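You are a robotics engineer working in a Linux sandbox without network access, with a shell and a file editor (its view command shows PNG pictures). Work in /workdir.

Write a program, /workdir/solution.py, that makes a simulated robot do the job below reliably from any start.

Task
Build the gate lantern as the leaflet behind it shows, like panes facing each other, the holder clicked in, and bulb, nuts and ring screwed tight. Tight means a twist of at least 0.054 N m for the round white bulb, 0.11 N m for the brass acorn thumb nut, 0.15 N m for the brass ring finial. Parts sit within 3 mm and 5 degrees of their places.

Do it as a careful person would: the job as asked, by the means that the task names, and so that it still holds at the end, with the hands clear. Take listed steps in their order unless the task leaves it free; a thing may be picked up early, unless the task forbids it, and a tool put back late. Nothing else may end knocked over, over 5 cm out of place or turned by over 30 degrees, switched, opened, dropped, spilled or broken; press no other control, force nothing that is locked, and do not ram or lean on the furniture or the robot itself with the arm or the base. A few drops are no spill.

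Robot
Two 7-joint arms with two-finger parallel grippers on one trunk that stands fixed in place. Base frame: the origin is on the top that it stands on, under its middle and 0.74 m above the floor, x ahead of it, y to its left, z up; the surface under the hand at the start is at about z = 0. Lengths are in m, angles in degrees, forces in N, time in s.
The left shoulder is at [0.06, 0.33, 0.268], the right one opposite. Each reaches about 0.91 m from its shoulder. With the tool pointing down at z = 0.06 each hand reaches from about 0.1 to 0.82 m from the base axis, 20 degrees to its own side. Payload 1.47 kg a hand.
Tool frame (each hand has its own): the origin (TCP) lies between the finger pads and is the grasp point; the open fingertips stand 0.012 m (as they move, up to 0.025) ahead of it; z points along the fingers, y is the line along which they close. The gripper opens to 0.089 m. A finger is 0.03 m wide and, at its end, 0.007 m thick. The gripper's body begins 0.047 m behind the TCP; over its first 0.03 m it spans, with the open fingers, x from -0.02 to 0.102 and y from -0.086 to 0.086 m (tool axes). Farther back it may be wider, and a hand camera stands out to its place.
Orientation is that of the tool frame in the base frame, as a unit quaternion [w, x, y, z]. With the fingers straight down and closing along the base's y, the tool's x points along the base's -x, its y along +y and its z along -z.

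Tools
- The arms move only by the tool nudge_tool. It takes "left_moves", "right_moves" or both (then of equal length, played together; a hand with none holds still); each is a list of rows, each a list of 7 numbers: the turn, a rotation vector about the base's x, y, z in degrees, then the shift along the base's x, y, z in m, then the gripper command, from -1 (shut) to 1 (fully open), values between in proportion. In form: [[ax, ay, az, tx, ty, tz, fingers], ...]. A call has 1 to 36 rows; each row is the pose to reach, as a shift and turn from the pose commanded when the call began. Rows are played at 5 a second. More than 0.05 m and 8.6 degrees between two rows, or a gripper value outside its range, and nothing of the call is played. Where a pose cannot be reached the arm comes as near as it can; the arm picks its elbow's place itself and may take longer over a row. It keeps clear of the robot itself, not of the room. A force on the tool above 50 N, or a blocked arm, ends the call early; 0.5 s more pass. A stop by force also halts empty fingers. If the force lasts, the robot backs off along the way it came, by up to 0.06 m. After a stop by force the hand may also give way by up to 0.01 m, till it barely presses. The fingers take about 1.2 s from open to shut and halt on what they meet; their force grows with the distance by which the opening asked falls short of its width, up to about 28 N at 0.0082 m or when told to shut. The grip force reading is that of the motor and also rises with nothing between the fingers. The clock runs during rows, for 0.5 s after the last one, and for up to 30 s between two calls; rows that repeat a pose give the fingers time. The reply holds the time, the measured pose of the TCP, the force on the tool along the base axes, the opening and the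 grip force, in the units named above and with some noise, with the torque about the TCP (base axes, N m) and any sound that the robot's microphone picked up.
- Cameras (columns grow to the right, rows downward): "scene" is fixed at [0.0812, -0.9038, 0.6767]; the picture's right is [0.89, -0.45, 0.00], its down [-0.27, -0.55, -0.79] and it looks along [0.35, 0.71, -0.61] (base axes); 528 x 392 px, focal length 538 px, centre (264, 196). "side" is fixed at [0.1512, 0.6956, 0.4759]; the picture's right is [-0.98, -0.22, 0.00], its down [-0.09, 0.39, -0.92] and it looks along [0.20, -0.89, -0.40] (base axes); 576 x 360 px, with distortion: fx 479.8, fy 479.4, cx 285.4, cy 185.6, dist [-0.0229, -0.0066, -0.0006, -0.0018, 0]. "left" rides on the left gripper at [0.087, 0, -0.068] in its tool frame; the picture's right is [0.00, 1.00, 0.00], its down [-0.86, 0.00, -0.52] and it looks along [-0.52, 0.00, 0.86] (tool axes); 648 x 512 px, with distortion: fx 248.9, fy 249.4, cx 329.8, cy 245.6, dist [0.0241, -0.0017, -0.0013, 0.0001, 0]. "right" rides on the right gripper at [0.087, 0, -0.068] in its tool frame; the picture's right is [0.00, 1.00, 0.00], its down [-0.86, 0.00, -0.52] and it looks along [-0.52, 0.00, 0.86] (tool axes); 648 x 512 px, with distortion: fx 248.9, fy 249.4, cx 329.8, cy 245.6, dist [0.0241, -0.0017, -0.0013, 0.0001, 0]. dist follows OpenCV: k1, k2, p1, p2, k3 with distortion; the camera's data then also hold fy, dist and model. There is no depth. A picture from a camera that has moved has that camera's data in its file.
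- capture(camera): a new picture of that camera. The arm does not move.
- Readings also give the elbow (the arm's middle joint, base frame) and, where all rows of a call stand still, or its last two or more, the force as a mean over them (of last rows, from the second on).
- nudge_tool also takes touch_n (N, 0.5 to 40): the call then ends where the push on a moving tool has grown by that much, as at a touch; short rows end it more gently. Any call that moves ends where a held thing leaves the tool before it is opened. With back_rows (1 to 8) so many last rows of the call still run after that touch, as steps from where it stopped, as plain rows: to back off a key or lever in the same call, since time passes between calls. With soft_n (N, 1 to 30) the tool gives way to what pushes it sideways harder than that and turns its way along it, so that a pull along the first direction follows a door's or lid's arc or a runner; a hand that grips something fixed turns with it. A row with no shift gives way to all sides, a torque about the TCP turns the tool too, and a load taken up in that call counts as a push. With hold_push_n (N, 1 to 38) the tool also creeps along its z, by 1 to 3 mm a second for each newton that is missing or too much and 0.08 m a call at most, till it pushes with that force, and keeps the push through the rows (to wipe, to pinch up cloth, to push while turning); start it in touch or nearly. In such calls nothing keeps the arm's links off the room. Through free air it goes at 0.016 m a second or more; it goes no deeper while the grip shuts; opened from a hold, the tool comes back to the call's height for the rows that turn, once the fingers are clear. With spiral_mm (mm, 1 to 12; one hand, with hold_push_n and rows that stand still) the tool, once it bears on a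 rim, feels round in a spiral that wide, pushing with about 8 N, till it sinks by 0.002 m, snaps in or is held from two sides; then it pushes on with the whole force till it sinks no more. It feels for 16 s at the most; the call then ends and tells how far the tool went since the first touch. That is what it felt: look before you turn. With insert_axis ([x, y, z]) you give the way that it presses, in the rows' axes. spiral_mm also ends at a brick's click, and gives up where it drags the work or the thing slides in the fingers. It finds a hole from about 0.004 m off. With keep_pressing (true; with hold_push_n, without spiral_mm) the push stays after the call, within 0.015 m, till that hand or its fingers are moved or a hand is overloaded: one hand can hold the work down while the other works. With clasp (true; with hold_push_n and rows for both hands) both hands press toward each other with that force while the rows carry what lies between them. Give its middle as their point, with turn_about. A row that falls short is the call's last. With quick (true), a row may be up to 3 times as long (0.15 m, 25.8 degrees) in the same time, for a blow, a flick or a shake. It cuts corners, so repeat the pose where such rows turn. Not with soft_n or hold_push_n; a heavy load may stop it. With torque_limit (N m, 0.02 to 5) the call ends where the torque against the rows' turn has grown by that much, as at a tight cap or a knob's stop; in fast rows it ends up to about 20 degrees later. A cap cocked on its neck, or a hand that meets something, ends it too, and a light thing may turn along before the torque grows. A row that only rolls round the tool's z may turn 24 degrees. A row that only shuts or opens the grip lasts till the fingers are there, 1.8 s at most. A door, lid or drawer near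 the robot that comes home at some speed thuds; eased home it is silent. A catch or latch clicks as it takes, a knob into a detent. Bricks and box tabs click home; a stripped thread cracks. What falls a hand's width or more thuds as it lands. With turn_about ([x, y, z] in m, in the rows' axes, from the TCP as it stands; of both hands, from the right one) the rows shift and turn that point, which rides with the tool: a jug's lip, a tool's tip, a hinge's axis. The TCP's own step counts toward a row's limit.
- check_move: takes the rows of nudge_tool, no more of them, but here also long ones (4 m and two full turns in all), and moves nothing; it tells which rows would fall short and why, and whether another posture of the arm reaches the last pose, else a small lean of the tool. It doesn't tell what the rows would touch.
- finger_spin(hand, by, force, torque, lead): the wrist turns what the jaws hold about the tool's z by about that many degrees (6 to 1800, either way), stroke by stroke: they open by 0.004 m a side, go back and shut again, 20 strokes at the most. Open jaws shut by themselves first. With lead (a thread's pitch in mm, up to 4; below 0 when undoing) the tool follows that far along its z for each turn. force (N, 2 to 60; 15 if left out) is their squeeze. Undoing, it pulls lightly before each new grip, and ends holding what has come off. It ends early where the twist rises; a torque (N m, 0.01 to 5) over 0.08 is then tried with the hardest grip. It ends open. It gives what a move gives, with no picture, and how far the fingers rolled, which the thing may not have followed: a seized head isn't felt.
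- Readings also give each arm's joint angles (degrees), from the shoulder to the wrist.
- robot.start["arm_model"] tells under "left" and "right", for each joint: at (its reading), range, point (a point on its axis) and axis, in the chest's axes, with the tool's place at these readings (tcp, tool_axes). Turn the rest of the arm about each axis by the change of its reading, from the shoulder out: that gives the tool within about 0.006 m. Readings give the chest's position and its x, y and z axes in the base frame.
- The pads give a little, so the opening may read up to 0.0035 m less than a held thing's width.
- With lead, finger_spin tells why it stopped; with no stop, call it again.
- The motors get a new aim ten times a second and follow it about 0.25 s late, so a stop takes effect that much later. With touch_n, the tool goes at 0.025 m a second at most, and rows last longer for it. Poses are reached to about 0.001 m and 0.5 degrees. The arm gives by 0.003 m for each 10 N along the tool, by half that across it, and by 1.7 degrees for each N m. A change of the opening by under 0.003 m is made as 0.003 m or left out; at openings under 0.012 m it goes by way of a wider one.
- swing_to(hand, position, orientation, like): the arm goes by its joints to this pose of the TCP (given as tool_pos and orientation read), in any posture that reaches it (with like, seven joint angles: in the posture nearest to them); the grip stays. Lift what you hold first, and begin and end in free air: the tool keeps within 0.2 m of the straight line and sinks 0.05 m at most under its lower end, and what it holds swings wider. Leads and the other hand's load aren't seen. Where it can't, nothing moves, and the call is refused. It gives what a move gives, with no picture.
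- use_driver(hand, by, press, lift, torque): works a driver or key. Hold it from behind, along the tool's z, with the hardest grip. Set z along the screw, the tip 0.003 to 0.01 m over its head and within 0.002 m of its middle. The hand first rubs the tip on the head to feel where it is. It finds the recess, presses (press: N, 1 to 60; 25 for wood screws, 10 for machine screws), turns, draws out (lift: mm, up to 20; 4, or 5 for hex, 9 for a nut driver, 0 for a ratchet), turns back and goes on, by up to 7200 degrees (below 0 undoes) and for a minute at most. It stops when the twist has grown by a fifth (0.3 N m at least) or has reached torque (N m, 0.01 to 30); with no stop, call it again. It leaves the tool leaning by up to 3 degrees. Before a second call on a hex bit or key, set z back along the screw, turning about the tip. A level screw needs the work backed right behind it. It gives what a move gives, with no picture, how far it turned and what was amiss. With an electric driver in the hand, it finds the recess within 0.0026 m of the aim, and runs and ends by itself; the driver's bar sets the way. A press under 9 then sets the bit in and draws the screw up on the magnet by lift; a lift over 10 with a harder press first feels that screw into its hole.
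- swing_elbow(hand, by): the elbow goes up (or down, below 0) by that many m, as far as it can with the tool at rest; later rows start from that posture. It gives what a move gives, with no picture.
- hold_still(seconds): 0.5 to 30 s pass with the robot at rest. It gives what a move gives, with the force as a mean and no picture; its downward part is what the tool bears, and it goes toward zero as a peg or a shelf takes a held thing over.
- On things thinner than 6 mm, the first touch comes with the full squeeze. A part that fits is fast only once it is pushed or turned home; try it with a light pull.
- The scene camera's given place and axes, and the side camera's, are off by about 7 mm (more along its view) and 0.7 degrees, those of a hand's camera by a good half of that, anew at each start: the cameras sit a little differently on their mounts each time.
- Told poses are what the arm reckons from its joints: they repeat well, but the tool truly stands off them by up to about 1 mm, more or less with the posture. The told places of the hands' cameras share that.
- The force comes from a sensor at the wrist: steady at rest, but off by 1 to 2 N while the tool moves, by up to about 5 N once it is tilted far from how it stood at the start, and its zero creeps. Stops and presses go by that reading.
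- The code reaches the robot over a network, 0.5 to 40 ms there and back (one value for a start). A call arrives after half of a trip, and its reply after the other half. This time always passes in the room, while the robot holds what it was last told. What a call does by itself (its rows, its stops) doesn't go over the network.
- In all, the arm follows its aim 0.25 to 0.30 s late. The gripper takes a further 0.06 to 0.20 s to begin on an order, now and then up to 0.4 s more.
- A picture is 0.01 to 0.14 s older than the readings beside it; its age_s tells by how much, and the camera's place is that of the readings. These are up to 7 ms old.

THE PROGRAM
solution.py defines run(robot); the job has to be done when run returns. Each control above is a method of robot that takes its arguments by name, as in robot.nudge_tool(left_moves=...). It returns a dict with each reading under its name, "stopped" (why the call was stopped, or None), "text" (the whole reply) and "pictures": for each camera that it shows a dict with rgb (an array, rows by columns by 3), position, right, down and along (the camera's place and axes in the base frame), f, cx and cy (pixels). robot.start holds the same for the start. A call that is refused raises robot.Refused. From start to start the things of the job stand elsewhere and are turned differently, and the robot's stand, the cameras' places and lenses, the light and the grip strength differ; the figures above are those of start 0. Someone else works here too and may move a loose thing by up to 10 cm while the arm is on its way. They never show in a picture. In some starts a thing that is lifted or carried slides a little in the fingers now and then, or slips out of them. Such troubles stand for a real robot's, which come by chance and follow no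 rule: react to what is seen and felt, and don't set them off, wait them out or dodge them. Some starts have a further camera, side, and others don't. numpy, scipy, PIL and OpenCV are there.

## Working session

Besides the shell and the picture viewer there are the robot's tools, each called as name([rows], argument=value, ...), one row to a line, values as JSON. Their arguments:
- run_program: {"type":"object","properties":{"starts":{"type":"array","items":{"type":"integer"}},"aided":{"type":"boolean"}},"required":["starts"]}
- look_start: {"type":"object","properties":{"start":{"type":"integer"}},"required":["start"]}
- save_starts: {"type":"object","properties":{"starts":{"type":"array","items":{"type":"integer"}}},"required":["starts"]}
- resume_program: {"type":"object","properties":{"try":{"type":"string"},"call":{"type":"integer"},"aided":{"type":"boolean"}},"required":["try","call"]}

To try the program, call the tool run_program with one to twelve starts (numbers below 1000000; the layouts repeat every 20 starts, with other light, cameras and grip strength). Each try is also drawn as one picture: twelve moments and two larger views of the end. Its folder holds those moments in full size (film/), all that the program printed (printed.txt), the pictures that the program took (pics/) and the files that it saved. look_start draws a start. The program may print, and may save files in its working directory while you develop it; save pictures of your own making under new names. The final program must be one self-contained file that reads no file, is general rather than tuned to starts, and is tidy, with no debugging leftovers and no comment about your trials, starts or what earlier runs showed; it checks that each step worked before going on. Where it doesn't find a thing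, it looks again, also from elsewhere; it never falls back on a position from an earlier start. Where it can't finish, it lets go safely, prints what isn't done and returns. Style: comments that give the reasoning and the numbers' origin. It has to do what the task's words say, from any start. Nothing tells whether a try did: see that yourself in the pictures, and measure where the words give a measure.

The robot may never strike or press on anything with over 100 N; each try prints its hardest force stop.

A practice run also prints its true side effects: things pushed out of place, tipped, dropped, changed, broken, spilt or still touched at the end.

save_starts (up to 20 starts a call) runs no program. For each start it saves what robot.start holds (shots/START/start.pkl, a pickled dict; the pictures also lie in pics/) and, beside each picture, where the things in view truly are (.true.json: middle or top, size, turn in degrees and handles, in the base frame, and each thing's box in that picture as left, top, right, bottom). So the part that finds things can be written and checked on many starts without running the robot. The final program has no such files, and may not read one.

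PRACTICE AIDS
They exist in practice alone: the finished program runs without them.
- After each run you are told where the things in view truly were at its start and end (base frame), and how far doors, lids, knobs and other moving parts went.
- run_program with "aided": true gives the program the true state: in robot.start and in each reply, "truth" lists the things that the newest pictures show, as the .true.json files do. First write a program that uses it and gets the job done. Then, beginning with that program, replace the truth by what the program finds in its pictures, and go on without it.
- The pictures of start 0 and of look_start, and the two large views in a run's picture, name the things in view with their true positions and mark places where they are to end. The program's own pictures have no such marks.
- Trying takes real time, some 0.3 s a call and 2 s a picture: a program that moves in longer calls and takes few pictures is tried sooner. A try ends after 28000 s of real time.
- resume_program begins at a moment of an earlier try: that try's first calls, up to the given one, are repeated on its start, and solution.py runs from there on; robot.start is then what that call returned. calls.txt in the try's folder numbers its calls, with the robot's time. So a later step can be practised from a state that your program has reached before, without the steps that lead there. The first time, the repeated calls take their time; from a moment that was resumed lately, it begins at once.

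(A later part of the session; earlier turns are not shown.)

```bash
cd /workdir && sed -n 1,330p src/70_builder.py
```

```text
# ---------------------------------------------------------------- the work

STROKE = 145       # the wrist turns this far to either side while screwing; its joint ends at 175 degrees
# Where the left hand looks from (x, y, facing); the right one mirrors it. Attempts at a step take them in turn.
ROUNDS = (((0.4, 0.4, 0), (0.3, 0.28, -90), (0.4, 0.22, 0), (0.45, 0.12, -90), (0.4, 0.02, 0)),
          ((0.42, 0.5, -30), (0.3, 0.36, 0), (0.44, 0.26, -60), (0.3, 0.16, -10), (0.22, 0.06, -70), (0.46, 0, -30)))


class Load:
    """A part in a hand: its pose in the tool's frame, and the pose in which it can be put back.
    Once it is on its guide, it is safer let go of than pulled off."""

    def __init__(self, kind, grip, home):
        self.kind, self.grip, self.T, self.home = kind, grip, inv(grip.tool), home
        self.stood = home is not None and Thing(kind, home).upright
        self.on_guide = False


class Builder:
    def __init__(self, robot):
        self.hands = []
        self.hands += [Hand(robot, name, self.hands) for name in ('right', 'left')]
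        self.site, self.misses, self.attempt = None, [], 0

    def other(self, hand):
        return self.hands[hand is self.hands[0]]

    # ---- getting about

    def level(self, hand, *poses):
        """The tool's height at which the hand and its load, turned as in these poses, pass over everything."""
        top = self.site.top if self.site else BOARD + ROD_TOP * MM
        points = gripper_points(0.03)
        if hand.load:
            points = np.r_[points, apply(hand.load.T, hand.load.kind.skin)]
        return top + max(-(points @ T[2, :3]).min() for T in poses) + 25 * MM

    def above(self, hand, T, level):
        """The pose at that height over T. Empty fingers leave and come along their own length."""
        rise = max(level - T[2, 3], 0)
        return backed(T, -rise / T[2, 2]) if T[2, 2] < -0.8 and not hand.load else raised(T, rise)

    def travel(self, hand, goal):
        """Up, over everything on the board, and down."""
        level = self.level(hand, hand.aim, goal)
        hand.go(*[self.above(hand, T, level) for T in (hand.aim, goal) if T[2, 3] < level - 2 * MM], goal)
        hand.lift_elbow()

    def park(self, hand):
        rest, level = pose([0.3, 0.47 * hand.side, 0.34], down(0)), self.level(hand, hand.aim) + 0.05
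        if np.linalg.norm(hand.p - rest[:3, 3]) > 0.02:
            if hand.p[2] < level:
                hand.go(self.above(hand, hand.aim, level))
            try:
                hand.unwind(rest)
            except Trouble:
                self.travel(hand, rest)

    # ---- looking

    def overview(self, hand):
        """Pictures of this hand's half of the work top; the camera looks down and back under the hand."""
        for each in self.hands:
            self.park(each)
        hand.command, views = WIDEST, []
        for x, y, facing in ROUNDS[self.attempt % 2]:
            self.travel(hand, pose([x, y * hand.side, 0.26], down(facing * hand.side)))
            views.append(hand.look())
        return views

    def look_round(self, hand, lantern):
        """Pictures of the lantern from four sides."""
        self.park(self.other(hand))
        centre, views = np.r_[lantern.T[:2, 3], lantern.skin[:, 2].max() + 0.05], []
        for roll in (-135, -45, 45, 135):
            self.travel(hand, pose(centre, down(hand.azimuth(centre) + roll)))
            views.append(hand.look())
        return views

    def get_bearings(self):
        """Look over the work top, find the base, learn from it how the cameras sit, then find the parts."""
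        views = {hand: self.overview(hand) for hand in self.hands}
        for hand, own in views.items():
            hand.wood = wood_colour(own)
            for view in own:
                view.wood = hand.wood
        # Till the cameras' mounts are known, outlines fit less well.
        base = next(iter(pick_out(Survey(sum(views.values(), [])).find(BASE), least=LIKE / 2)), None)
        if not base:
            raise Trouble('the base is not in sight')
        for hand, own in reversed(views.items()):
            own += self.look_round(hand, base)
            hand.mount, error = calibrate(own[-4:], base)
            print(hand.name, 'mount', (hand.mount[:3, 3] / MM).round(2), rotvec(hand.mount[:3, :3]).round(2), error, base.merit)
            for view in own:
                view.remount(hand.mount)
            base = refine(base, own[-4:], 10)
            if base.merit < LIKE:
                raise Trouble('the pictures of the base disagree')
        views = sum(views.values(), [])
        self.site = Site(Survey(views), pose(base.T[:3, 3], turn(Z, wrap(heading(base.T[:3, 0]), 90))))
        survey = Survey(views, self.site.on_leaflet)
        self.site.take_stock(survey)
        self.site.note_carriers(survey)

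    def sight_lantern(self, view, blockers=()):
        """The base is loose, and each arm errs in its own way: so it is found anew in the picture at hand."""
        lantern = self.site.lantern
        T = pose([*lantern.T[:2, 3], BOARD], turn(Z, heading(lantern.T[:3, 0])))
        T = best_pose(lantern.kind.mesh, [T], patch(3, 0.75), [view], blockers)
        T = fit(lantern.kind.mesh, T, [view], raised(T, 0.06), (2, 2, 0.4, 0.06, 0.06, 1.5), blockers, reaches=(3, 2, 1.5, 1.5))
        merit = likeness(lantern.kind.mesh, T, [view], blockers=blockers)[0]
        print('  lantern', (T[:3, 3] / MM).round(2), rotvec(T[:3, :3]).round(2), round(merit, 2))
        if merit < LIKE:
            raise Trouble('the base is not where it was')
        lantern.T = T

    def sight_load(self, hand, view):
        """Between the pads a part can slide; and unless it stood when taken, it may be pitched about their line. One picture
        tells little along its line of sight, so a slide is looked for only along the fingers, and must fit clearly better."""
        load, pads = hand.load, view.tool @ pose(Z * 0.015)
        mesh, spread = load.kind.mesh, (1, 0.3, 0.4, 0.3, 0.7, 0.5 if load.kind.period else 0.01)
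        slides = np.outer(np.arange(-4, 13) * MM, pads[:3, 2])
        if load.stood:      # it cannot be deeper in the fingers; what looks so is a shift along the pads
            slides[:4] = np.outer(np.arange(-4, 0) * 0.8 * MM, pads[:3, 0])
        pitches = np.arange(1) if load.stood else np.arange(-12, 13, 2)
        turned = [moved(view.tool @ load.T, np.r_[0, 0, 0, 0, pitch, 0], pads) for pitch in pitches]
        scores = np.array([likeness(mesh, T, [view], slides, held_in=view) for T in turned]) - 0.004 * np.abs(pitches)[:, None]
        i, j = np.unravel_index(scores.argmax(), scores.shape)
        fits = [fit(mesh, T, [view], pads, spread, held_in=view) for T in (view.tool @ load.T, shifted(turned[i], slides[j]))]
        merits = [likeness(mesh, T, [view], held_in=view)[0] for T in fits]
        T = fits[int(merits[1] > merits[0] + 0.05)]
        change = inv(view.tool) @ T @ inv(load.T)
        print('  load', ((inv(view.tool) @ T - load.T)[:3, 3] / MM).round(2), rotvec(change[:3, :3]).round(2), np.round(merits, 2), pitches[i], j - 4)
        load.T = inv(view.tool) @ T

    # ---- taking a part

    def options(self, thing, grips):
        """Hands and grips, first those with the most room round the fingers and the easiest pose. The hand on the
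        part's side of the lantern has the first choice, and a hand that is already in place keeps to its plan."""
        around, ground = self.site.obstacles(thing.middle, but=thing), self.site.ground(thing.middle, max(0.055, thing.kind.height))
        own = self.hands[int(thing.middle[1] > self.site.lantern.T[1, 3])]
        options = []
        for grip in grips:
            tool = thing.T @ grip.tool
            below = min(clearance(tool, grip, ground), 3 * MM)
            room = below and min(clearance(tool, grip, around), ROOMY)
            for hand in self.hands:
                if min(below, room) > 0.4 * MM and hand.strain(tool) < 1:
                    ready = np.linalg.norm(hand.p - tool[:3, 3]) < 0.1 and apart(hand.T, tool) < 6
                    ease = 3 * (hand is own) + 1.5 * ready - 4 * hand.strain(tool) - 3 * self.missed(tool)
                    options.append((room + 1.5 * below + grip.merit + ease * MM, hand, grip))
                    grip.note = round(room / MM, 1), round(below / MM, 1), round(hand.strain(tool), 2)
        return [option[1:] for option in sorted(options, key=lambda option: -option[0])]

    def choose(self, thing):
        """The best hand and grip, or None. A fallen post or pane may be taken by either end."""
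        kind, option = thing.kind, None
        if thing.upright:
            option = next(iter(self.options(thing, fitting_grips(kind, (0, -8, 8, -16, 16, -24, 24)))), None)
        elif kind is NUT:
            option = next(iter(self.options(thing, righting_grips(thing))), None)
        else:
            for end in [thing.T] + [thing.reversed] * (kind in (POST, *PANES)):
                thing.T = end
                option = next((o for o in self.options(thing, passing_grips(thing)) if any(taking_over(kind, o[1]))), None)
                if option:
                    break
        option = option or next(iter(self.options(thing, makeshift_grips(thing))), None)
        if option: hand, grip = option; print('  grip', hand.name, *grip.note, 'makeshift' * grip.makeshift, round(hand.roll(thing.T @ grip.tool)), round((grip.opening - grip.width) / MM), (grip.tool[:3, 3] / MM).round(1), (thing.T @ grip.tool)[:3, 2].round(2), grip.tool[:3, 0].round(2))
        return option

    @contextmanager
    def trying(self, tool):
        """A grasp that ends in trouble stays on the list of misses."""
        self.misses.append(tool)
        yield
        self.misses.pop()

    def missed(self, tool):
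        """How often a grasp like this one has come to nothing."""
        return sum(np.linalg.norm(T[:3, 3] - tool[:3, 3]) < 4 * MM and apart(T, tool) < 10 for T in self.misses)

    def close_in(self, thing):
        """Hover over the part and find it anew from there; returns the hand and grip, planned on that picture."""
        kind, looked = thing.kind, []
        for _ in range(4):
            hand, grip = self.choose(thing) or (None, None)
            misses = sum(np.linalg.norm((T[:3, 3] - thing.middle)[:2]) < kind.height for T in self.misses)
            if (not grip or misses > 1) and (kind is NUT or not thing.upright):
                self.drag(thing)
            if not grip:
                raise Trouble(f'there is no way to take hold of the {kind.name}')
            hover = backed(thing.T @ grip.tool, grip.reach(kind) + 12 * MM)
            if hand in looked and apart(hand.T, hover) < 20 and np.linalg.norm(hand.p - hover[:3, 3]) < 25 * MM:
                return hand, grip
            self.park(self.other(hand))
            wider = Grip(grip.tool, grip.opening, min(0.02, max(0.06 - grip.opening, 0)))      # for a free view
            roomy = clearance(hover, wider, self.site.obstacles(thing.middle, but=thing)) > 4 * MM
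            hand.command = wider.opening if roomy else grip.opening
            with self.trying(thing.T @ grip.tool):
                self.travel(hand, hover)
            yaws = (-4, -2, 0, 2, 4) if kind.period or not thing.upright else (0,)
            seen = refine(thing, [hand.look()], 5, yaws, [self.site.lantern.mesh])
            print('  seen', ((seen.T - thing.T)[:3, 3] / MM).round(1), rotvec(seen.T[:3, :3] @ thing.T[:3, :3].T).round(1), round(seen.merit, 2))
            if seen.merit < LIKE:
                raise Trouble(f'the {kind.name} is not where it was')
            thing.T, looked = seen.T, [hand]
        raise Trouble(f'the pictures of the {kind.name} disagree')

    def take_hold(self, thing):
        hand, grip = self.close_in(thing)
        goal = thing.T @ grip.tool
        hover = backed(goal, grip.reach(thing.kind) + 10 * MM)
        hand.command = grip.opening
        with self.trying(goal):
            hand.go(hover, hover)
            if hand.feel((goal, 5 * MM)) or np.linalg.norm(hand.p - goal[:3, 3]) > 3 * MM:
                raise Trouble(f'the fingers did not get round the {thing.kind.name}')
            if thing.kind in PANES and not thing.upright:
                # Lying flat, its edges are only 3 mm high. So the fingertips feel for the ground, and rise again
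                # by a little less than they will stretch as they shut.
                hand.feel((backed(goal, -8 * MM), 1 * MM), touch=3)
                hand.play([backed(hand.aim, fingertip(grip.width) - fingertip(grip.opening) - 0.7 * MM)])
                grip.tool = inv(thing.T) @ hand.aim
            self.close_on(hand, Load(thing.kind, grip, thing.T))
        self.site.loose.remove(thing)
        return hand

    def close_on(self, hand, load, slack=1.5 * MM):
        hand.squeeze(load.grip.width)
        if not max(load.grip.width - 4 * MM, 1 * MM) < hand.opening < load.grip.width + slack:
            raise Trouble(f'the fingers did not close on the {load.kind.name}')
        hand.load = load

    def fetch(self, thing):
        """Returns the hand that holds the part the way that it is to be put in."""
        kind, bore_to_beat = thing.kind, WIDE_BORE
        for _ in range(5):
            hand = self.take_hold(thing)
            hand.go(raised(hand.aim, 0.03), step=0.008)
            if hand.load.grip.makeshift:
                # What lies across the line from the shoulder can be taken either way round.
                roll, across = hand.roll(hand.T), hand.azimuth(hand.p) + 90 - heading(thing.T[:3, 2])
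                yaw = 0 if thing.upright else wrap(roll + across, 180) - roll
                thing = self.set_down(hand, self.open_place(hand, moved(thing.T, np.r_[0, 0, 0, 0, 0, yaw], pose(thing.middle))))
            elif thing.upright:
                return hand
            elif kind is NUT:
                # Let go of 33 degrees off upright, it rights itself; it would topple from about 48.
                leaning = pose(hand.p, down(hand.azimuth(hand.p)) @ turn(Y, 90 - 33))
                thing = self.set_down(hand, self.open_place(hand, leaning @ hand.load.T))
                thing.T = pose([*thing.middle[:2], BOARD])
            else:
                grip, T, view = self.offer(hand)
                # A lying holder's ends differ only in their bores, which are best told apart face on.
                if kind is HOLDER: print('  mouth', mouth(view, T), bore_to_beat)
                if kind is HOLDER and mouth(view, T) <= bore_to_beat:
                    bore_to_beat = mouth(view, T)
                    self.withdraw(self.other(hand))
                    thing = self.set_down(hand, self.open_place(hand, thing.T))
                    thing.T = thing.reversed
                    continue
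                hand = self.take_over(hand, grip, T)
                if kind is not RING:
                    return hand
                # The finial can slide along the pads as it is passed on, and its short thread leaves no room
                # for doubt about its height. Taken anew from the board, it is where it is thought to be.
                thing = self.stand_up(hand)
        raise Trouble(f'the {kind.name} cannot be taken the right way')

    def drag(self, thing):
        """Pull a fallen part into the open. The pads' rubber holds better on it than it does on the ground."""
        around, options = self.site.obstacles(thing.middle, but=thing), self.options(thing, dragging_grips(thing))
        for way, (hand, grip) in itertools.product(self.site.ways_out(thing)[:12], options[:40]):
            path = hand.line(thing.T @ grip.tool, shifted(thing.T @ grip.tool, way), 5 * MM)
            if hand.strain(path[-1]) < 1 and all(clearance(T, grip, around) > 2 * MM for T in path[::2]):
                break
        else:
            raise Trouble(f'there is no way to take hold of the {thing.kind.name}')
        print('  drag', hand.name, (way / MM).round(), (grip.tool[:3, 3] / MM).round(), grip.note)
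        self.park(self.other(hand))
        hand.command, self.misses = 0, []
        self.travel(hand, raised(thing.T @ grip.tool, 15 * MM))
        if hand.feel((raised(thing.T @ grip.tool, -8 * MM), 1.5 * MM), touch=3):
            hand.play(hand.line(hand.aim, shifted(hand.aim, way), 2 * MM), hold_push_n=5)
        raise Trouble(f'the {thing.kind.name} could not be grasped, and had to be dragged')

    def open_place(self, hand, T):
        """A pose for the part in hand like T, as seen from the shoulder, but on a free spot of the board in easy reach."""
        load, thing = hand.load, Thing(hand.load.kind, T)
        lowest = np.r_[thing.middle[:2], thing.skin[:, 2].min()]
        for spot in self.site.free_spots(np.linalg.norm((thing.skin - lowest)[:, :2], axis=1).max(), lowest):
            place = pose(spot, turn(Z, hand.azimuth(spot) - hand.azimuth(lowest))) @ shifted(T, -lowest)
            tool = place @ inv(load.T)
            if (hand.strain(tool) < 1 and hand.strain(pose(spot, down(hand.azimuth(spot)))) < 0.3
                    and clearance(tool, load.grip, self.site.obstacles(spot)) > ROOMY):
                return place
        raise Trouble(f'there is no room to put the {load.kind.name} down')

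    def set_down(self, hand, T):
        """Down till the part rests on something, be that sooner than expected."""
        goal, thing = T @ inv(hand.load.T), Thing(hand.load.kind, T)
        self.travel(hand, self.above(hand, goal, self.level(hand, goal)))
        if not hand.feel((raised(goal, 15 * MM), 20 * MM), touch=6):
            hand.feel((raised(goal, -8 * MM), 1.5 * MM), touch=3)
        self.let_go(hand)
        self.site.loose.append(thing)
        return thing

    def stand_up(self, hand):
        """Stand the part in hand on a free spot, the tool straight down with its wrist in mid range."""
        yaw = heading((down(hand.azimuth(hand.p)) @ hand.load.T[:3, :3])[:, 0])
        return self.set_down(hand, self.open_place(hand, pose(hand.p, turn(Z, yaw))))

    def offer(self, giver):
        """The two tools meet in an upright V, each from its own side. Returns the other hand's grip, and the part's
        pose as that hand sees it, with the picture."""
        taker, load = self.other(giver), giver.load
        kind = load.kind
        ways = load.grip.tool[:3, 2], -Z
        across, under = unit(ways[0] - ways[1]), unit(ways[0] + ways[1])
        R = np.array([-giver.side * Y, -Z, giver.side * X]).T @ np.array([across, under, np.cross(across, under)])
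        place = pose([0.36, 0, self.site.top + 0.11], R)
        self.travel(giver, place @ load.grip.tool)
        self.sight_load(giver, giver.look())
        grip = max(taking_over(kind, load.grip), key=lambda o: o[1] + o[0].merit - 4 * MM * taker.strain(place @ o[0].tool))[0]
```

```bash
cd /workdir && sed -n 331,630p src/70_builder.py
```

```text
        over = grip.reach(kind) + 12 * MM
        taker.command = min(grip.opening + 0.02, 0.06)
        taker.go(backed(place @ grip.tool, over + 0.08), backed(place @ grip.tool, over))
        view, fingers = taker.look(), [gripper_mesh(giver.opening).at(giver.T)]
        T = best_pose(kind.mesh, [giver.T @ load.T], patch(4, 1) @ place[:3, :3].T, [view], fingers)
        T = fit(kind.mesh, T, [view], giver.T @ pose(Z * 0.015), (1.5, 1.5, 1.5, 5 if kind.period else 0.5, 5, 0.5), fingers)
        print('  offered', ((T - giver.T @ load.T)[:3, 3] / MM).round(1), rotvec(giver.T[:3, :3].T @ T[:3, :3] @ load.T[:3, :3].T).round(1), likeness(kind.mesh, T, [view], blockers=fingers))
        return grip, T, view

    def take_over(self, giver, grip, T):
        taker, load = self.other(giver), giver.load
        taker.command = grip.opening
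        taker.go(*[backed(T @ grip.tool, grip.reach(load.kind) + 12 * MM)] * 2)
        if taker.feel((T @ grip.tool, 5 * MM)):
            raise Trouble(f'the fingers met something by the {load.kind.name}')
        self.close_on(taker, Load(load.kind, grip, None), slack=4 * MM)      # the part may sit askew till the giver lets go
        giver.load = None
        giver.fingers(load.grip.opening)
        self.withdraw(giver)
        return taker

    def withdraw(self, hand):
        hand.go(backed(hand.aim, 0.03), step=0.01)
        hand.go(backed(hand.aim, 0.07))
        self.park(hand)

    # ---- putting it in

    def facing_for(self, hand, seat):
        """The seat's pose, turned in one of the ways that come to the same, with room for the gripper.
        A thread begins with the wrist wound back as far as it goes."""
        load, points = hand.load, self.site.obstacles(self.site.lantern.T[:3, 3])
        options = []
        for yaw in range(0, 360, 5 if load.kind in THREADS else load.kind.period or 15):
            T = self.site.place(seat) @ pose(R=turn(Z, yaw))
            tool = self.site.lantern.T @ T @ inv(load.T)
            if load.kind in THREADS:
                options.append((-abs(hand.roll(tool) - STROKE), T))
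            else:
                options.append((min(clearance(tool, load.grip, points), ROOMY) - 4 * MM * hand.strain(tool), T))
        print('  place score', round(max(o[0] for o in options) / MM, 1))
        return max(options, key=lambda option: option[0])[1]

    def line_up(self, hand, seat):
        """Bring the part just over its guide; returns its place on the base and the tool's pose with it seated."""
        place = self.facing_for(hand, seat)
        clear = (25 if seat.kind in PANES else 12) * MM
        self.travel(hand, raised(self.site.lantern.T @ place @ inv(hand.load.T), seat.entry + clear))
        for _ in range(3):
            view = hand.look()
            self.sight_load(hand, view)
            self.sight_lantern(view, [hand.load.kind.mesh.at(view.tool @ hand.load.T)])
            goal = self.site.lantern.T @ place @ inv(hand.load.T)
            error = np.linalg.norm(goal[:2, 3] - hand.p[:2])
            hand.go(raised(goal, seat.entry + clear))
            if error < 1.5 * MM:
                break
        return place, goal

    def peck(self, hand, seat, goal):
        """Peck for the way onto the guide; returns the seated pose, shifted to the line that went in, or None.
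        Sliding about under pressure would drag and twist the loose parts, so the hand lifts between tries.
        Each miss makes the places round it less likely, and the next try goes to the likeliest left."""
        places = patch(4, 0.25)
        belief = (1 + ((places[:, :2] / (1.6 * MM, 1 * MM)) ** 2).sum(1)) ** -2
        axes = down(lean_and_facing(goal[:3, :3])[1])

        def catches(place):
            """The chance that a try at this place goes in, for each place where the guide may be."""
            return np.exp(-(((places - place)[:, :2] / seat.window) ** 2).sum(1) ** 2)

        for attempt in range(20):
            line = shifted(goal, axes @ max(places, key=lambda place: catches(place) @ belief))
            if attempt:
                hand.go(raised(line, hand.aim[2, 3] - line[2, 3]))
            legs = [] if attempt else [(raised(line, seat.entry + 4 * MM), 2.5 * MM)]
            hand.feel(*legs, (raised(line, seat.caught - 3 * MM), 1 * MM if seat.entry - seat.caught < 0.01 else 2.5 * MM), touch=3)
            here, short = axes.T @ (hand.p - goal[:3, 3]) * [1, 1, 0], hand.p[2] - goal[2, 3]
            print('  peck', (here[:2] / MM).round(1), 'short', round(short / MM, 1), 'entry', seat.entry / MM)
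            if short < seat.caught:
                return shifted(goal, axes @ here)
            # A thread may take hold at a mere touch; a little turn back frees it.
            foot = pose((hand.aim @ hand.load.T)[:3, 3])
            back = foot @ pose(R=turn(Z, 8 * (seat.kind in THREADS))) @ inv(foot) @ hand.aim
            hand.go(back, raised(back, 3 * MM))
            if short > seat.entry + 2.5 * MM:       # too early a touch: the part has slid in the fingers
                hand.load.T = shifted(hand.load.T, hand.T[2, :3] * (seat.entry - short))
                break
            belief *= 1 - 0.85 * catches(here)
        return None

    def thread_on(self, hand, seat):
        """Get the part onto its guide and, unless it has a thread, down it; returns its place on the base and the
        tool's pose with it seated. A slide in the fingers can leave the hand 12 mm short; more is a jam."""
        for _ in range(3):
            place, goal = self.line_up(hand, seat)
            line = self.peck(hand, seat, goal)
            if line is not None and (seat.kind in THREADS or self.slide_home(hand, line) < 13 * MM):
                hand.load.on_guide = True
                return place, line
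            hand.go(raised(hand.aim, max(goal[2, 3] + seat.entry - hand.p[2], 0) + 10 * MM), step=0.005)
        raise Trouble(f'the {seat.kind.name} finds no way in')

    def slide_home(self, hand, line):
        """Along the guide till the part stops, easing off sideways where it binds; returns how far short that is."""
        short = hand.p[2] - line[2, 3]
        for _ in range(4):
            legs = [(raised(line, 8 * MM), 5 * MM)] if short > 12 * MM else []
            hand.feel(*legs, (raised(line, -6 * MM), 1.5 * MM), touch=6)
            before, short = short, hand.p[2] - line[2, 3]
            print('  short', round(short / MM, 1), hand.force, hand.moment, ((hand.p - line[:3, 3]) / MM).round(1))
            if short < 1.5 * MM or before - short < 0.7 * MM:
                break
            line = shifted(line, hand.force * [1, 1, 0] * 0.15 * MM)        # the arm gives 0.15 mm for each N
        return short

    def stroke(self, hand, foot, angle, step, sink=0.0, **limit):
        """Turn the part about its own axis and follow the thread down; returns how far, and what stopped it."""
        pitch, facing = THREADS[hand.load.kind].pitch, heading(hand.T[:3, 0])
        angles = np.arange(step, max(min(angle, hand.roll(hand.T) + STROKE), step) + 0.1, step)
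        stop = hand.play([raised(foot @ pose(R=turn(Z, -a)) @ inv(foot) @ hand.aim, -sink * a / angles[-1] - pitch * a / 360)
                          for a in angles], **limit)
        turned = (facing - heading(hand.T[:3, 0]) + 20) % 360 - 20
        print('  stroke', round(turned), step, limit, round(((hand.T @ hand.load.T)[2, 3] - foot[2, 3]) / MM, 1), hand.force, hand.moment, bool(stop))
        return turned, stop

    def screw_down(self, hand, foot, counted):
        """Stroke by stroke till the twist rises. The hand stops 0.3 s late, so it goes slowly where the seat may be
        near: in the last third of a turn if the turns were counted from the thread's start, else all the way."""
        thread = THREADS[hand.load.kind]
        height = (hand.T @ hand.load.T)[2, 3] - foot[2, 3]
        left = 360 * (thread.length if counted else height) / thread.pitch
        if counted or height > thread.length - 2 * MM:
            if hand.roll(hand.T) < 0:
                self.regrip(hand, raised(foot, height))
            # Turns under a light push draw the part to the middle of its countersink, where the thread takes it.
            # A hard push at once would tip it between the pads.
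            for _ in np.arange(0, max(height - thread.length, 0 if counted else 1 * MM) + 0.8 * MM, 1.2 * MM):
                left -= self.stroke(hand, foot, 40, 8, sink=1.2 * MM)[0]
        while left > -900:
            if hand.roll(hand.T) < 40 - STROKE or angle_between(hand.T[:3, 2], -Z) > 2.5:
                self.regrip(hand, raised(foot, max(left, 0) / 360 * thread.pitch))
            far = counted and left > 130
            turned, stop = self.stroke(hand, foot, left - 90 if far else 360, 16 if far else 6, torque_limit=thread.seated)
            left -= max(turned, 10)
            if np.linalg.norm(hand.force[:2]) > 5:      # off the true axis, the hand would drag the lantern about
                foot = shifted(foot, hand.force * [1, 1, 0] * 0.2 * MM)
            if stop and (left < 130 or not counted):
                print('  seated with', round(left), 'left')
                return foot
        raise Trouble(f'the {hand.load.kind.name} does not come to its seat')

    def tighten(self, hand, foot):
        """A slow turn must meet a fifth more than the twist asked for. The stop at that twist pulls the part back a
        little, so a last turn follows that nothing stops."""
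        thread = THREADS[hand.load.kind]
        for _ in range(4):
            if hand.roll(hand.T) < 60 + thread.last - STROKE:
                self.regrip(hand, foot)
            hand.wait(hand.T)
            stop = self.stroke(hand, foot, 60, thread.pace, torque_limit=1.2 * thread.tight)[1]
            self.stroke(hand, foot, thread.last, 2 * thread.pace)
            if stop:
                return
        raise Trouble(f'the {hand.load.kind.name} does not come tight')

    def regrip(self, hand, T):
        """Open, roll the wrist back on the axis of the part at T and take hold again. Rolls may be 24 degrees a row."""
        load, hand.load = hand.load, None
        load.grip = grip = load.grip.straight
        load.T = inv(grip.tool)
        tool = pose(T[:3, 3] + Z * grip.tool[2, 3], down(lean_and_facing(hand.T[:3, :3])[1]))
        back = STROKE - hand.roll(tool)
        back -= back % (load.kind.period or 1)
        hand.command = (2 * RING.radius if load.kind is RING else grip.width) + 9 * MM
        rolls = [tool @ pose(R=turn(Z, -a)) for a in np.linspace(0, back, int(back / 23.5) + 2)]
        if hand.play([hand.aim] + hand.line(hand.aim, tool) + rolls[1:]):
            raise Trouble(f'the fingers met something by the {load.kind.name}')
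        self.close_on(hand, load, slack=3 * MM)

    def let_go(self, hand):
        opening, hand.load = hand.load.grip.opening, None
        hand.fingers(opening)
        hand.go(raised(hand.aim, 0.03), step=0.01)

    def confirm(self, hand, seat, place):
        """See that the part is in its place, and add it to the lantern's model as it sits there."""
        kind, lantern = seat.kind, self.site.lantern
        hand.command = max(hand.command, 0.05)
        if kind in PANES:       # as it was held, the camera sees it edge on
            hand.go(raised(hand.aim, 0.02), raised(hand.aim, 0.02) @ pose(R=turn(Z, np.copysign(64, hand.roll(hand.aim)))))
        else:
            hand.fingers(hand.command)
        view = hand.look()
        self.sight_lantern(view, [kind.mesh.at(lantern.T @ place)])
        T = best_pose(kind.mesh, [lantern.T @ place], np.outer(np.arange(0, 9) * MM, Z), [view], [lantern.mesh])
        T = fit(kind.mesh, T, [view], T, (1, 1, 0.7, 0.2, 0.2, 2 if kind.period else 0.01), [lantern.mesh], reaches=(3, 2, 1.5, 1.5))
        thing = Thing(kind, T, likeness(kind.mesh, T, [view], blockers=[lantern.mesh])[0])
        print('  CONFIRM', kind.name, ((inv(lantern.T) @ T - seat.T)[:3, 3] / MM).round(1), round(apart(inv(lantern.T) @ T, place), 1), round(thing.merit, 2))
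        if thing.merit < LIKE or self.site.height_over(seat, thing) > HOME:
            raise Trouble(f'the {kind.name} is not seen in its place')
        self.site.fill(seat, inv(lantern.T) @ T)

    def fit_part(self, seat):
        site, kind = self.site, seat.kind
        things = site.parts_for(seat)       # the ones that can be taken now make room for the others
        thing = next((thing for thing in things[:-1] if site.height_over(seat, thing) < HOME or self.choose(thing)), things[-1])
        height = site.height_over(seat, thing)      # after trouble it may be on its guide already
        if kind not in THREADS and height < HOME:
            site.loose.remove(thing)
            return site.fill(seat, inv(site.lantern.T) @ thing.T)
        half_on = kind in THREADS and height < seat.caught
        if half_on:
            hand = self.take_hold(thing)
            hand.load.on_guide = True
            foot = raised(thing.T, -height)
            place, line = inv(site.lantern.T) @ foot, foot @ inv(hand.load.T)
        else:
            hand = self.fetch(thing)
            place, line = self.thread_on(hand, seat)
        if kind in THREADS:
            foot = self.screw_down(hand, pose((line @ hand.load.T)[:3, 3]), counted=not half_on)
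            self.tighten(hand, foot)
        if kind is HOLDER and not hand.press(line):
            raise Trouble('the lamp holder does not click')
        place = place @ pose(R=turn(Z, heading(hand.T[:3, 0]) - heading(line[:3, 0])))
        self.let_go(hand)
        self.confirm(hand, seat, place)

    # ---- when something goes wrong

    def put_back(self, hand):
        """Where it came from; but what stood on a peg, or came from the other hand, is stood on the board."""
        load = hand.load
        hand.go(raised(hand.aim, 0.02), step=0.005)
        if load.home is None or load.kind in (POST, DISC) and load.stood:
            self.stand_up(hand)
        else:
            self.set_down(hand, load.home)

    def clear_hands(self):
        """Empty hands back off first: one may be round the part that the other holds."""
        for hand in sorted(self.hands, key=lambda hand: hand.load is not None):
            hand.aim = hand.T
            if hand.load and hand.load.on_guide:
                self.let_go(hand)
            elif hand.load:
                self.put_back(hand)
            elif hand.p[2] < 0.29:
                hand.fingers(min(max(hand.command, hand.opening + 8 * MM, 14 * MM), WIDEST))
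                hand.play(hand.line(hand.aim, backed(hand.aim, 0.03), 0.01))
            self.park(hand)

    def look_again(self):
        site = self.site
        views = [view for hand in self.hands for view in self.overview(hand)]
        site.find_lantern(Survey(views, site.on_leaflet))
        hand = min(self.hands, key=lambda hand: hand.strain(pose(site.lantern.T[:3, 3], down(0))))
        close = self.look_round(hand, site.lantern)
        site.lantern.T = refine(site.lantern, close, 3).T
        seat = next(seat for seat in SEATS if seat not in site.filled)
        survey = Survey([view.past(site.lantern.skin) for view in views + close], site.on_leaflet)
        site.take_stock(survey, site.on_guide(seat, close), upset=seat.kind)

    def persist(self, step, *arguments):
        """Try a step; after trouble, clear the hands, see how things stand now, and try again."""
        for self.attempt in range(9):
            try:
                if self.attempt:
                    self.clear_hands()
                    if self.site:
                        self.look_again()
                return step(*arguments)
            except Trouble as trouble:
                print(f'Trouble: {trouble}.')
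        raise Trouble('nine attempts at one step failed')


def run(robot):
    builder = Builder(robot)
    try:
        builder.persist(builder.get_bearings)
        for seat in SEATS:
            builder.persist(builder.fit_part, seat)
        print('The lantern is built.')
    except Trouble as trouble:
        done = builder.site.filled if builder.site else ()
        print(f'Giving up, as {trouble}. Not fitted:', ', '.join(seat.kind.name for seat in SEATS if seat not in done))
    try:
        builder.clear_hands()
    except Trouble as trouble:
        print(f'The hands could not be cleared: {trouble}.')
```

```bash
cd /workdir && ls runs/050_start101 | grep -v state; ls runs/050_start101 | grep state_18; cat dev/show.py; grep -n "SEAT 18" runs/050_start101/log.txt | head -3; awk '/SEAT 18/{f=1} f' runs/050_start101/log.txt | grep -v "capture" | cut -c1-190 | grep -E "SEAT|grip|seen|Trouble|stock|TOUCH|drag" | head -40
```

```text
calls.txt
film
film.png
log.txt
looks.pkl
pics
printed.txt
solution.py
state_18_578.pkl
state_18_648.pkl
state_18_692.pkl
state_18_733.pkl
state_18_770.pkl
state_18_811.pkl
state_18_848.pkl
state_18_889.pkl
state_18_926.pkl
import sys,re
pat=sys.argv[2] if len(sys.argv)>2 else '.'
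import os
f=f'/workdir/runs/{sys.argv[1]}/log.txt'
for l in open(f if os.path.exists(f) else f.replace('log.txt','printed.txt')):
    if not re.search(pat,l): continue
    l=re.sub(r"\('(\w{4})', ([0-9.]+), (-?[0-9.]+), (\d+), ([0-9.]+)\)",r'\1:\2/\3/\4',l.rstrip()).replace('acor:0.14/74.0/0, ','').replace("'torque_limit'",'TL')
    print(l[:int(sys.argv[3]) if len(sys.argv)>3 else 170])
893:== SEAT 18 ring finial
976:== SEAT 18 ring finial
1028:== SEAT 18 ring finial
== SEAT 18 ring finial
  grip right 6.0 3.0 0.02  -57 12 [-16.9   2.6  -8.1] [ 0. -0. -1.] [ 0.28 -0.04 -0.96]
  seen [ 1.7 -0.1 -0.3] [ 1.7 -2.3  2.3] 0.71
  grip right 6.0 3.0 0.02  -56 12 [-17.1   1.8  -7.9] [ 0.  0. -1.] [ 0.28 -0.03 -0.96]
   [601] t=1183.8 nudge l 16 {'touch_n': 3} p=[360.9, 85.3, 72.9] F=[-0.2, 0.6, 0.1] Mz=-0.01 w=6.7/27.2 j=[-23, 1, 61, 145, -2, 34, 1] ez=0.56 stopped in row 2: TOUCH
  grip left 6.0 3.0 0.0  0 12 [ 0.   0.  45.7] [ 0.  0. -1.] [-0. -1.  0.]
  seen [-4.2  4.8 -0. ] [ 0.  -0.   0.4] 0.47
  grip left 6.0 3.0 0.0  0 12 [ 0.   0.  45.7] [ 0.  0. -1.] [-0. -1.  0.]
   [607] t=1192.4 nudge l 7 {'touch_n': 4.0} p=[356.6, 89.8, 64.5] F=[-0.2, -0.3, 0.7] Mz=-0.02 w=19.2/0.1 j=[-23, 2, 61, 147, -4, 32, 3] ez=0.56 stopped in row 7: TOUCH
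Trouble: the fingers did not get round the ring finial.
  stock [('ring', 0.33)]
== SEAT 18 ring finial
  grip left 6.0 3.0 0.0  -18 12 [ 0.   0.  45.7] [ 0.  0. -1.] [-0. -1.  0.]
  seen [-5.2  3.2  0. ] [-0.  -0.   4.9] 0.34
  grip left 6.0 3.0 0.0  -13 12 [ 0.   0.  45.7] [ 0.  0. -1.] [-0. -1.  0.]
   [655] t=1270.0 nudge l 7 {'touch_n': 4.0} p=[359.1, 86.4, 64.7] F=[0.3, 0.5, 0.3] Mz=-0.02 w=19.2/0.5 j=[-3, 2, 42, 146, -2, 32, -11] ez=0.56 stopped in row 7: TOUCH
Trouble: the fingers did not get round the ring finial.
  stock []
== SEAT 18 ring finial
Trouble: no ring finial is in sight.
  stock []
== SEAT 18 ring finial
Trouble: no ring finial is in sight.
  stock []
== SEAT 18 ring finial
Trouble: no ring finial is in sight.
  stock []
== SEAT 18 ring finial
Trouble: no ring finial is in sight.
  stock []
== SEAT 18 ring finial
Trouble: no ring finial is in sight.
  stock []
== SEAT 18 ring finial
Trouble: no ring finial is in sight.
  stock []
== SEAT 18 ring finial
Trouble: no ring finial is in sight.
```

View /workdir/runs/050_start101/film.png

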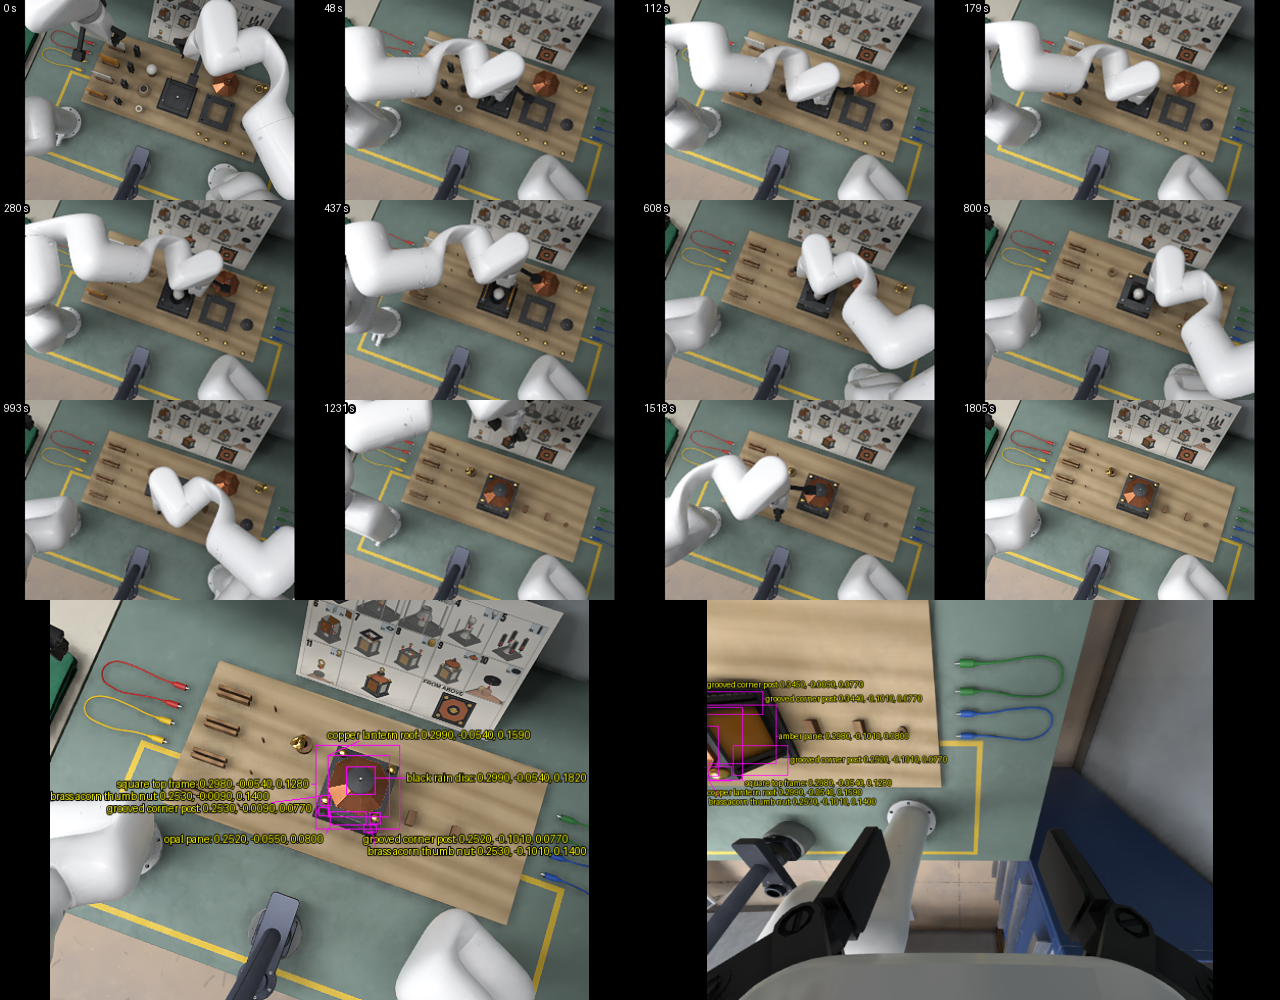

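```bash
cd /workdir && grep -n "SEAT\|Trouble\|stock" runs/050_start107/log.txt | cut -c1-210 | head -70; grep -n "  lantern" runs/050_start107/log.txt | awk '{print}' | cut -c1-70 | awk 'NR%3==0' | head -50
```

```text
46:  stock [('top ', 0.75), ('roof', 0.6), ('post', 0.68), ('post', 0.65), ('post', 0.64), ('post', 0.61), ('rain', 0.71), ('ambe', 0.7), ('ambe', 0.64), ('bulb', 0.81, 'lying'), ('opal', 0.73), ('opal', 0.58),
48:== SEAT 0 lamp holder
88:== SEAT 1 reflector
115:== SEAT 2 bulb
142:Trouble-DROP bulb tool [0.497 0.166 0.069] foot z 0.047
143:Trouble: the bulb slipped out of the fingers.
187:  stock [('top ', 0.77), ('roof', 0.63), ('post', 0.65), ('post', 0.67), ('post', 0.66), ('post', 0.61), ('rain', 0.72), ('ambe', 0.72), ('ambe', 0.76), ('opal', 0.69), ('opal', 0.65), ('ring', 0.47, 'lying
189:== SEAT 2 bulb
281:== SEAT 3 post
312:== SEAT 4 post
340:== SEAT 5 post
394:Trouble: the post finds no way in.
437:  stock [('top ', 0.76), ('roof', 0.61), ('rain', 0.71), ('ambe', 0.74), ('ambe', 0.77), ('opal', 0.71), ('opal', 0.7), ('ring', 0.5, 'lying'), ('nut', 0.67), ('nut', 0.66), ('nut', 0.63), ('nut', 0.66), ('
439:== SEAT 5 post
471:== SEAT 6 post
500:== SEAT 7 amber pane
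531:== SEAT 8 amber pane
560:== SEAT 9 opal pane
574:Trouble-SLIDE opal pane [-0.  -0.4  6.4] tilt 0 foot z 0.165
596:== SEAT 10 opal pane
626:== SEAT 11 top frame
656:== SEAT 12 nut
729:== SEAT 13 nut
810:== SEAT 14 nut
991:Trouble: the fingers did not close on the nut.
1032:  stock [('roof', 0.63), ('rain', 0.74), ('ring', 0.46, 'lying'), ('nut', 0.68), ('nut', 0.41)]
1034:== SEAT 14 nut
1308:Trouble: the nut finds no way in.
1350:  stock [('roof', 0.6), ('rain', 0.76), ('ring', 0.55, 'lying'), ('nut', 0.69), ('nut', 0.42)]
1352:== SEAT 14 nut
1626:Trouble: the nut finds no way in.
1672:  stock [('roof', 0.63), ('rain', 0.74), ('ring', 0.49, 'lying'), ('nut', 0.67), ('nut', 0.42)]
1674:== SEAT 14 nut
1874:Trouble: the nut finds no way in.
1914:  stock [('roof', 0.6), ('rain', 0.77), ('ring', 0.54, 'lying'), ('nut', 0.68), ('nut', 0.48)]
1916:== SEAT 14 nut
1992:== SEAT 15 nut
2000:Trouble: the nut is not where it was.
2040:  stock [('roof', 0.64), ('rain', 0.75), ('ring', 0.51, 'lying'), ('nut', 0.47)]
2042:== SEAT 15 nut
2050:Trouble: the nut is not where it was.
2086:  stock [('roof', 0.6), ('rain', 0.77), ('ring', 0.55, 'lying'), ('nut', 0.5)]
2088:== SEAT 15 nut
2097:Trouble: the nut is not where it was.
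2137:  stock [('roof', 0.63), ('rain', 0.75), ('ring', 0.49, 'lying'), ('nut', 0.47)]
2139:== SEAT 15 nut
2147:Trouble: the nut is not where it was.
2183:  stock [('roof', 0.59), ('rain', 0.76), ('ring', 0.54, 'lying'), ('nut', 0.45, 'lying')]
2185:== SEAT 15 nut
2234:Trouble: the fingers did not close on the nut.
2274:  stock [('roof', 0.63), ('rain', 0.75), ('ring', 0.48, 'lying'), ('nut', 0.64, 'lying')]
2276:== SEAT 15 nut
2364:== SEAT 16 roof
2417:== SEAT 17 rain disc
2458:== SEAT 18 ring finial
102:  lantern [349.64  43.83  11.88] [-0.02  0.03 -0.11] 0.76
278:  lantern [350.6   44.65  12.2 ] [-0.04  0.01  0.  ] 0.69
327:  lantern [349.9  44.   12.1] [-0.01  0.02 -0.09] 0.65
370:  lantern [349.76  43.78  11.85] [ 0.01 -0.01 -0.05] 0.59
468:  lantern [350.82  44.87  11.95] [-0.01  0.04 -0.01] 0.72
518:  lantern [349.91  44.24  12.12] [-0.01  0.02 -0.11] 0.59
557:  lantern [350.07  43.81  11.63] [-0.01 -0.01 -0.13] 0.52
613:  lantern [349.56  44.2   11.84] [-0.02  0.    0.06] 0.62
653:  lantern [350.6   44.75  12.37] [0.01 0.02 0.02] 0.61
726:  lantern [349.68  45.    11.73] [-0.01 -0.01 -0.06] 0.57
807:  lantern [347.98  45.41  11.85] [0.01 0.   0.1 ] 0.39
917:  lantern [347.05  44.5   11.86] [0.   0.   0.76] 0.38
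1226:  lantern [343.77  44.48  11.97] [-0.03 -0.01  2.74] 0.59
1544:  lantern [343.93  44.77  11.96] [-0.03  0.    2.74] 0.6
1706:  lantern [343.35  44.64  11.88] [-0.02 -0.01  2.67] 0.59
1939:  lantern [343.68  44.76  11.97] [-0.03 -0.01  2.76] 0.59
2311:  lantern [342.25  43.71  11.75] [0.   0.02 3.32] 0.6
2414:  lantern [342.95  45.1   12.02] [0.01 0.   3.34] 0.69
2455:  lantern [343.56  44.41  12.25] [0.02 0.01 3.41] 0.59
2575:  lantern [342.44  44.22  12.37] [ 0.01 -0.02  3.47] 0.61
```

```bash
cd /workdir && sed -n '340,394p' runs/050_start107/log.txt | grep -E "load|lantern|peck|short|seen|grip" | cut -c1-150; echo; sed -n '729,991p' runs/050_start107/log.txt | grep -E "SEAT|load|lantern|peck|short|seen|grip|stroke|seated|CONF|Trouble" | cut -c1-130
```

```text
  grip left 6.0 3.0 0.0  13 12 [ 0.  0. 97.] [ 0.  0. -1.] [1. 0. 0.]
  grip left 6.0 3.0 0.0  13 12 [ 0.  0. 97.] [ 0.  0. -1.] [1. 0. 0.]
  seen [-0.1  0.2 -0. ] [-0.   0.  -0.5] 0.64
  grip left 6.0 3.0 0.0  13 12 [ 0.  0. 97.] [ 0. -0. -1.] [1. 0. 0.]
  load [0.11 0.38 0.14] [-0.2  -0.33  0.16] [0.32 0.34] 0 12
  lantern [349.21  43.62  11.86] [ 0.01  0.   -0.13] 0.58
  peck [-0.2 -0.3] short 101.5 entry 110.0
  short 19.0 [ 0.  -0.5  1.1] [0.01 0.01 0.01] [ 0.5 -0.4 19. ]
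  short 19.0 [ 0.2 -1.3  0.7] [ 0.02 -0.02 -0.01] [ 0.5 -0.3 19. ]
  load [ 0.21 -0.14  0.15] [ 0.09 -0.24  0.01] [0.36 0.38] 0 12
  lantern [349.76  43.78  11.85] [ 0.01 -0.01 -0.05] 0.59
  peck [0.1 0.2] short 101.2 entry 110.0
  short 18.8 [ 0.2 -1.   0.7] [ 0.03  0.04 -0.03] [ 0.3 -0.4 18.8]
  short 18.8 [ 0.1 -1.4  0.4] [ 0.02  0.05 -0.01] [ 0.4 -0.2 18.8]
  load [-0.38  0.16  0.04] [-0.07 -0.18  0.04] [0.35 0.39] 0 12
  lantern [349.72  43.58  11.91] [ 0.01 -0.01 -0.03] 0.58
  peck [0.  0.2] short 101.7 entry 110.0
  short 18.8 [ 1.7 -1.1 -0.6] [ 0.06 -0.18 -0.01] [-0.2 -0.5 18.8]
  short 18.8 [ 0.7 -0.6  0.6] [ 0.07 -0.04 -0.02] [-0.4 -0.5 18.8]

== SEAT 13 nut
  grip right 6.0 2.5 0.33  -1 12 [ 0.   0.  27.5] [ 0.  0. -1.] [0.71 0.71 0.  ]
  grip right 6.0 2.5 0.33  -1 12 [ 0.   0.  27.5] [ 0.  0. -1.] [0.71 0.71 0.  ]
  seen [1.  0.8 0. ] [-0. -0. -0.] 0.65
  grip right 6.0 2.5 0.33  -1 12 [ 0.   0.  27.5] [ 0.  0. -1.] [0.71 0.71 0.  ]
  load [-1.    0.23 -0.1 ] [ 0.01 -0.12  0.  ] [0.58 0.59] 0 -2
  lantern [350.2   45.03  11.79] [-0.04  0.02 -0.09] 0.75
  load [-0.14  0.02  0.05] [ 0.02 -0.07 -0.  ] [0.6 0.6] 0 0
  lantern [350.27  45.28  11.73] [-0.03  0.02 -0.11] 0.76
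  peck [-0.5  0.1] short 7.3 entry 9.0
  stroke 40 8 {} 7.4 [0.7 2.9 1.8] [0.15 0.11 0.  ] False
  stroke 40 8 {} 7.2 [2.1 5.1 2.1] [0.23 0.06 0.  ] False
  stroke 40 8 {} 6.5 [2.2 4.9 3.3] [0.16 0.05 0.  ] False
  stroke 160 16 {'torque_limit': 0.07} 3.7 [3.6 5.3 0.2] [ 0.12 -0.06  0.  ] False
  stroke 288 16 {'torque_limit': 0.07} 3.4 [1.1 0.1 0.5] [0.06 0.1  0.  ] False
  stroke 288 16 {'torque_limit': 0.07} 2.8 [3.1 2.8 0.3] [0.12 0.02 0.01] False
  stroke 288 16 {'torque_limit': 0.07} 2.4 [1.7 1.  0.4] [0.08 0.01 0.  ] False
  stroke 288 16 {'torque_limit': 0.07} 1.4 [ 0.4 -0.3  0.7] [ 0.12  0.08 -0.03] False
  stroke 288 16 {'torque_limit': 0.07} 0.8 [1.4 0.3 0.4] [0.04 0.14 0.  ] False
  stroke 288 16 {'torque_limit': 0.07} 0.4 [0.2 1.7 0.2] [ 0.13 -0.01  0.  ] False
  stroke 48 16 {'torque_limit': 0.07} 0.3 [1.7 2.4 0.2] [0.05 0.13 0.01] False
  stroke 240 6 {'torque_limit': 0.07} 0.0 [ 0.7 -0.2  0.4] [ 0.07  0.15 -0.04] False
  stroke 78 6 {'torque_limit': 0.07} -0.1 [1.1 0.5 0.2] [0.03 0.15 0.  ] True
  seated with -215 left
  stroke 13 3 {'torque_limit': 0.132} -0.1 [1.2 0.1 0.4] [ 0.04  0.24 -0.08] True
  stroke 119 6 {} -0.9 [ 1.8 -3.   0.7] [0.01 0.13 0.09] False
  lantern [347.98  45.41  11.85] [0.01 0.   0.1 ] 0.39
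  CONFIRM nut [ 0.3  0.6 -0.3] 0.0 0.66
== SEAT 14 nut
  grip right 6.0 2.5 0.0  37 12 [ 0.   0.  27.5] [ 0. -0. -1.] [0. 1. 0.]
  grip right 6.0 2.5 0.0  37 12 [ 0.   0.  27.5] [ 0. -0. -1.] [0. 1. 0.]
  seen [ 0.8  0.2 -0. ] [-0.  0.  0.] 0.57
  grip right 6.0 2.5 0.0  37 12 [ 0.   0.  27.5] [ 0. -0. -1.] [0. 1. 0.]
  load [0.26 0.28 0.01] [-0.04 -0.12 -0.  ] [0.6 0.6] 0 0
  lantern [347.44  44.86  11.71] [ 0.01 -0.    0.27] 0.35
  load [ 0.07  0.22 -0.03] [ 0.   -0.06 -0.  ] [0.63 0.64] 0 0
  lantern [346.89  44.34  11.87] [0.01 0.01 0.59] 0.38
  peck [-0.5 -0.5] short 9.4 entry 9.0
  peck [0.8 0.5] short 9.7 entry 9.0
  peck [-0.9  0.8] short 9.6 entry 9.0
  peck [ 0.5 -0.4] short 9.6 entry 9.0
  peck [-1.6 -0.6] short 9.4 entry 9.0
  peck [ 2.  -0.1] short 9.5 entry 9.0
  peck [-0.3  1. ] short 9.4 entry 9.0
  peck [-2.2  0.4] short 9.5 entry 9.0
  peck [ 1.  -1.3] short 9.4 entry 9.0
  peck [1.4 1.3] short 9.6 entry 9.0
  peck [-0.5 -1. ] short 9.5 entry 9.0
  peck [ 3.1 -0.6] short 9.5 entry 9.0
  peck [-3.4 -0.9] short 8.5 entry 9.0
  peck [-1.1  1.3] short 8.5 entry 9.0
  peck [2.3 0.8] short 8.5 entry 9.0
  peck [1.2 0.6] short 8.5 entry 9.0
  peck [-2.4 -1.9] short 8.5 entry 9.0
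  peck [-2.5  0.7] short 8.5 entry 9.0
  peck [ 2.  -1.1] short 8.5 entry 9.0
  peck [-0.4 -2.7] short 8.4 entry 9.0
  load [-0.61 -0.12 -0.12] [ 0.03 -0.   -0.  ] [0.6 0.6] 0 -1
  lantern [347.05  44.5   11.86] [0.   0.   0.76] 0.38
  peck [-0.3  0.1] short 8.5 entry 9.0
  peck [1.3 0.2] short 8.4 entry 9.0
  peck [-0.6 -1. ] short 8.4 entry 9.0
  peck [-1.5  0.9] short 8.5 entry 9.0
  peck [ 0.3 -1. ] short 8.5 entry 9.0
  peck [0.2 0.9] short 8.6 entry 9.0
  peck [-1.9  0. ] short 8.5 entry 9.0
  peck [ 2.2 -0.6] short 8.6 entry 9.0
  peck [1.7 1.1] short 8.3 entry 9.0
  peck [-2.1 -1. ] short 8.6 entry 9.0
  peck [ 1.3 -0.6] short 8.6 entry 9.0
  peck [-0.9  0.2] short 8.3 entry 9.0
  peck [-0.3  1.6] short 8.4 entry 9.0
  peck [3.2 0.6] short 8.5 entry 9.0
  peck [-2.7  0.5] short 8.6 entry 9.0
  peck [ 0.7 -2.3] short 7.3 entry 9.0
  stroke 40 8 {} 7.1 [ 1.8 -0.3  2.7] [0.08 0.12 0.  ] False
  stroke 40 8 {} 7.5 [1.8 0.5 5.2] [0.1  0.13 0.  ] False
  stroke 40 8 {} 7.3 [1.5 1.1 6.8] [-0.01  0.09  0.01] False
  stroke 160 16 {'torque_limit': 0.07} 7.0 [ 1.8 -2.3  8.3] [0.03 0.22 0.  ] False
Trouble: the fingers did not close on the nut.
```

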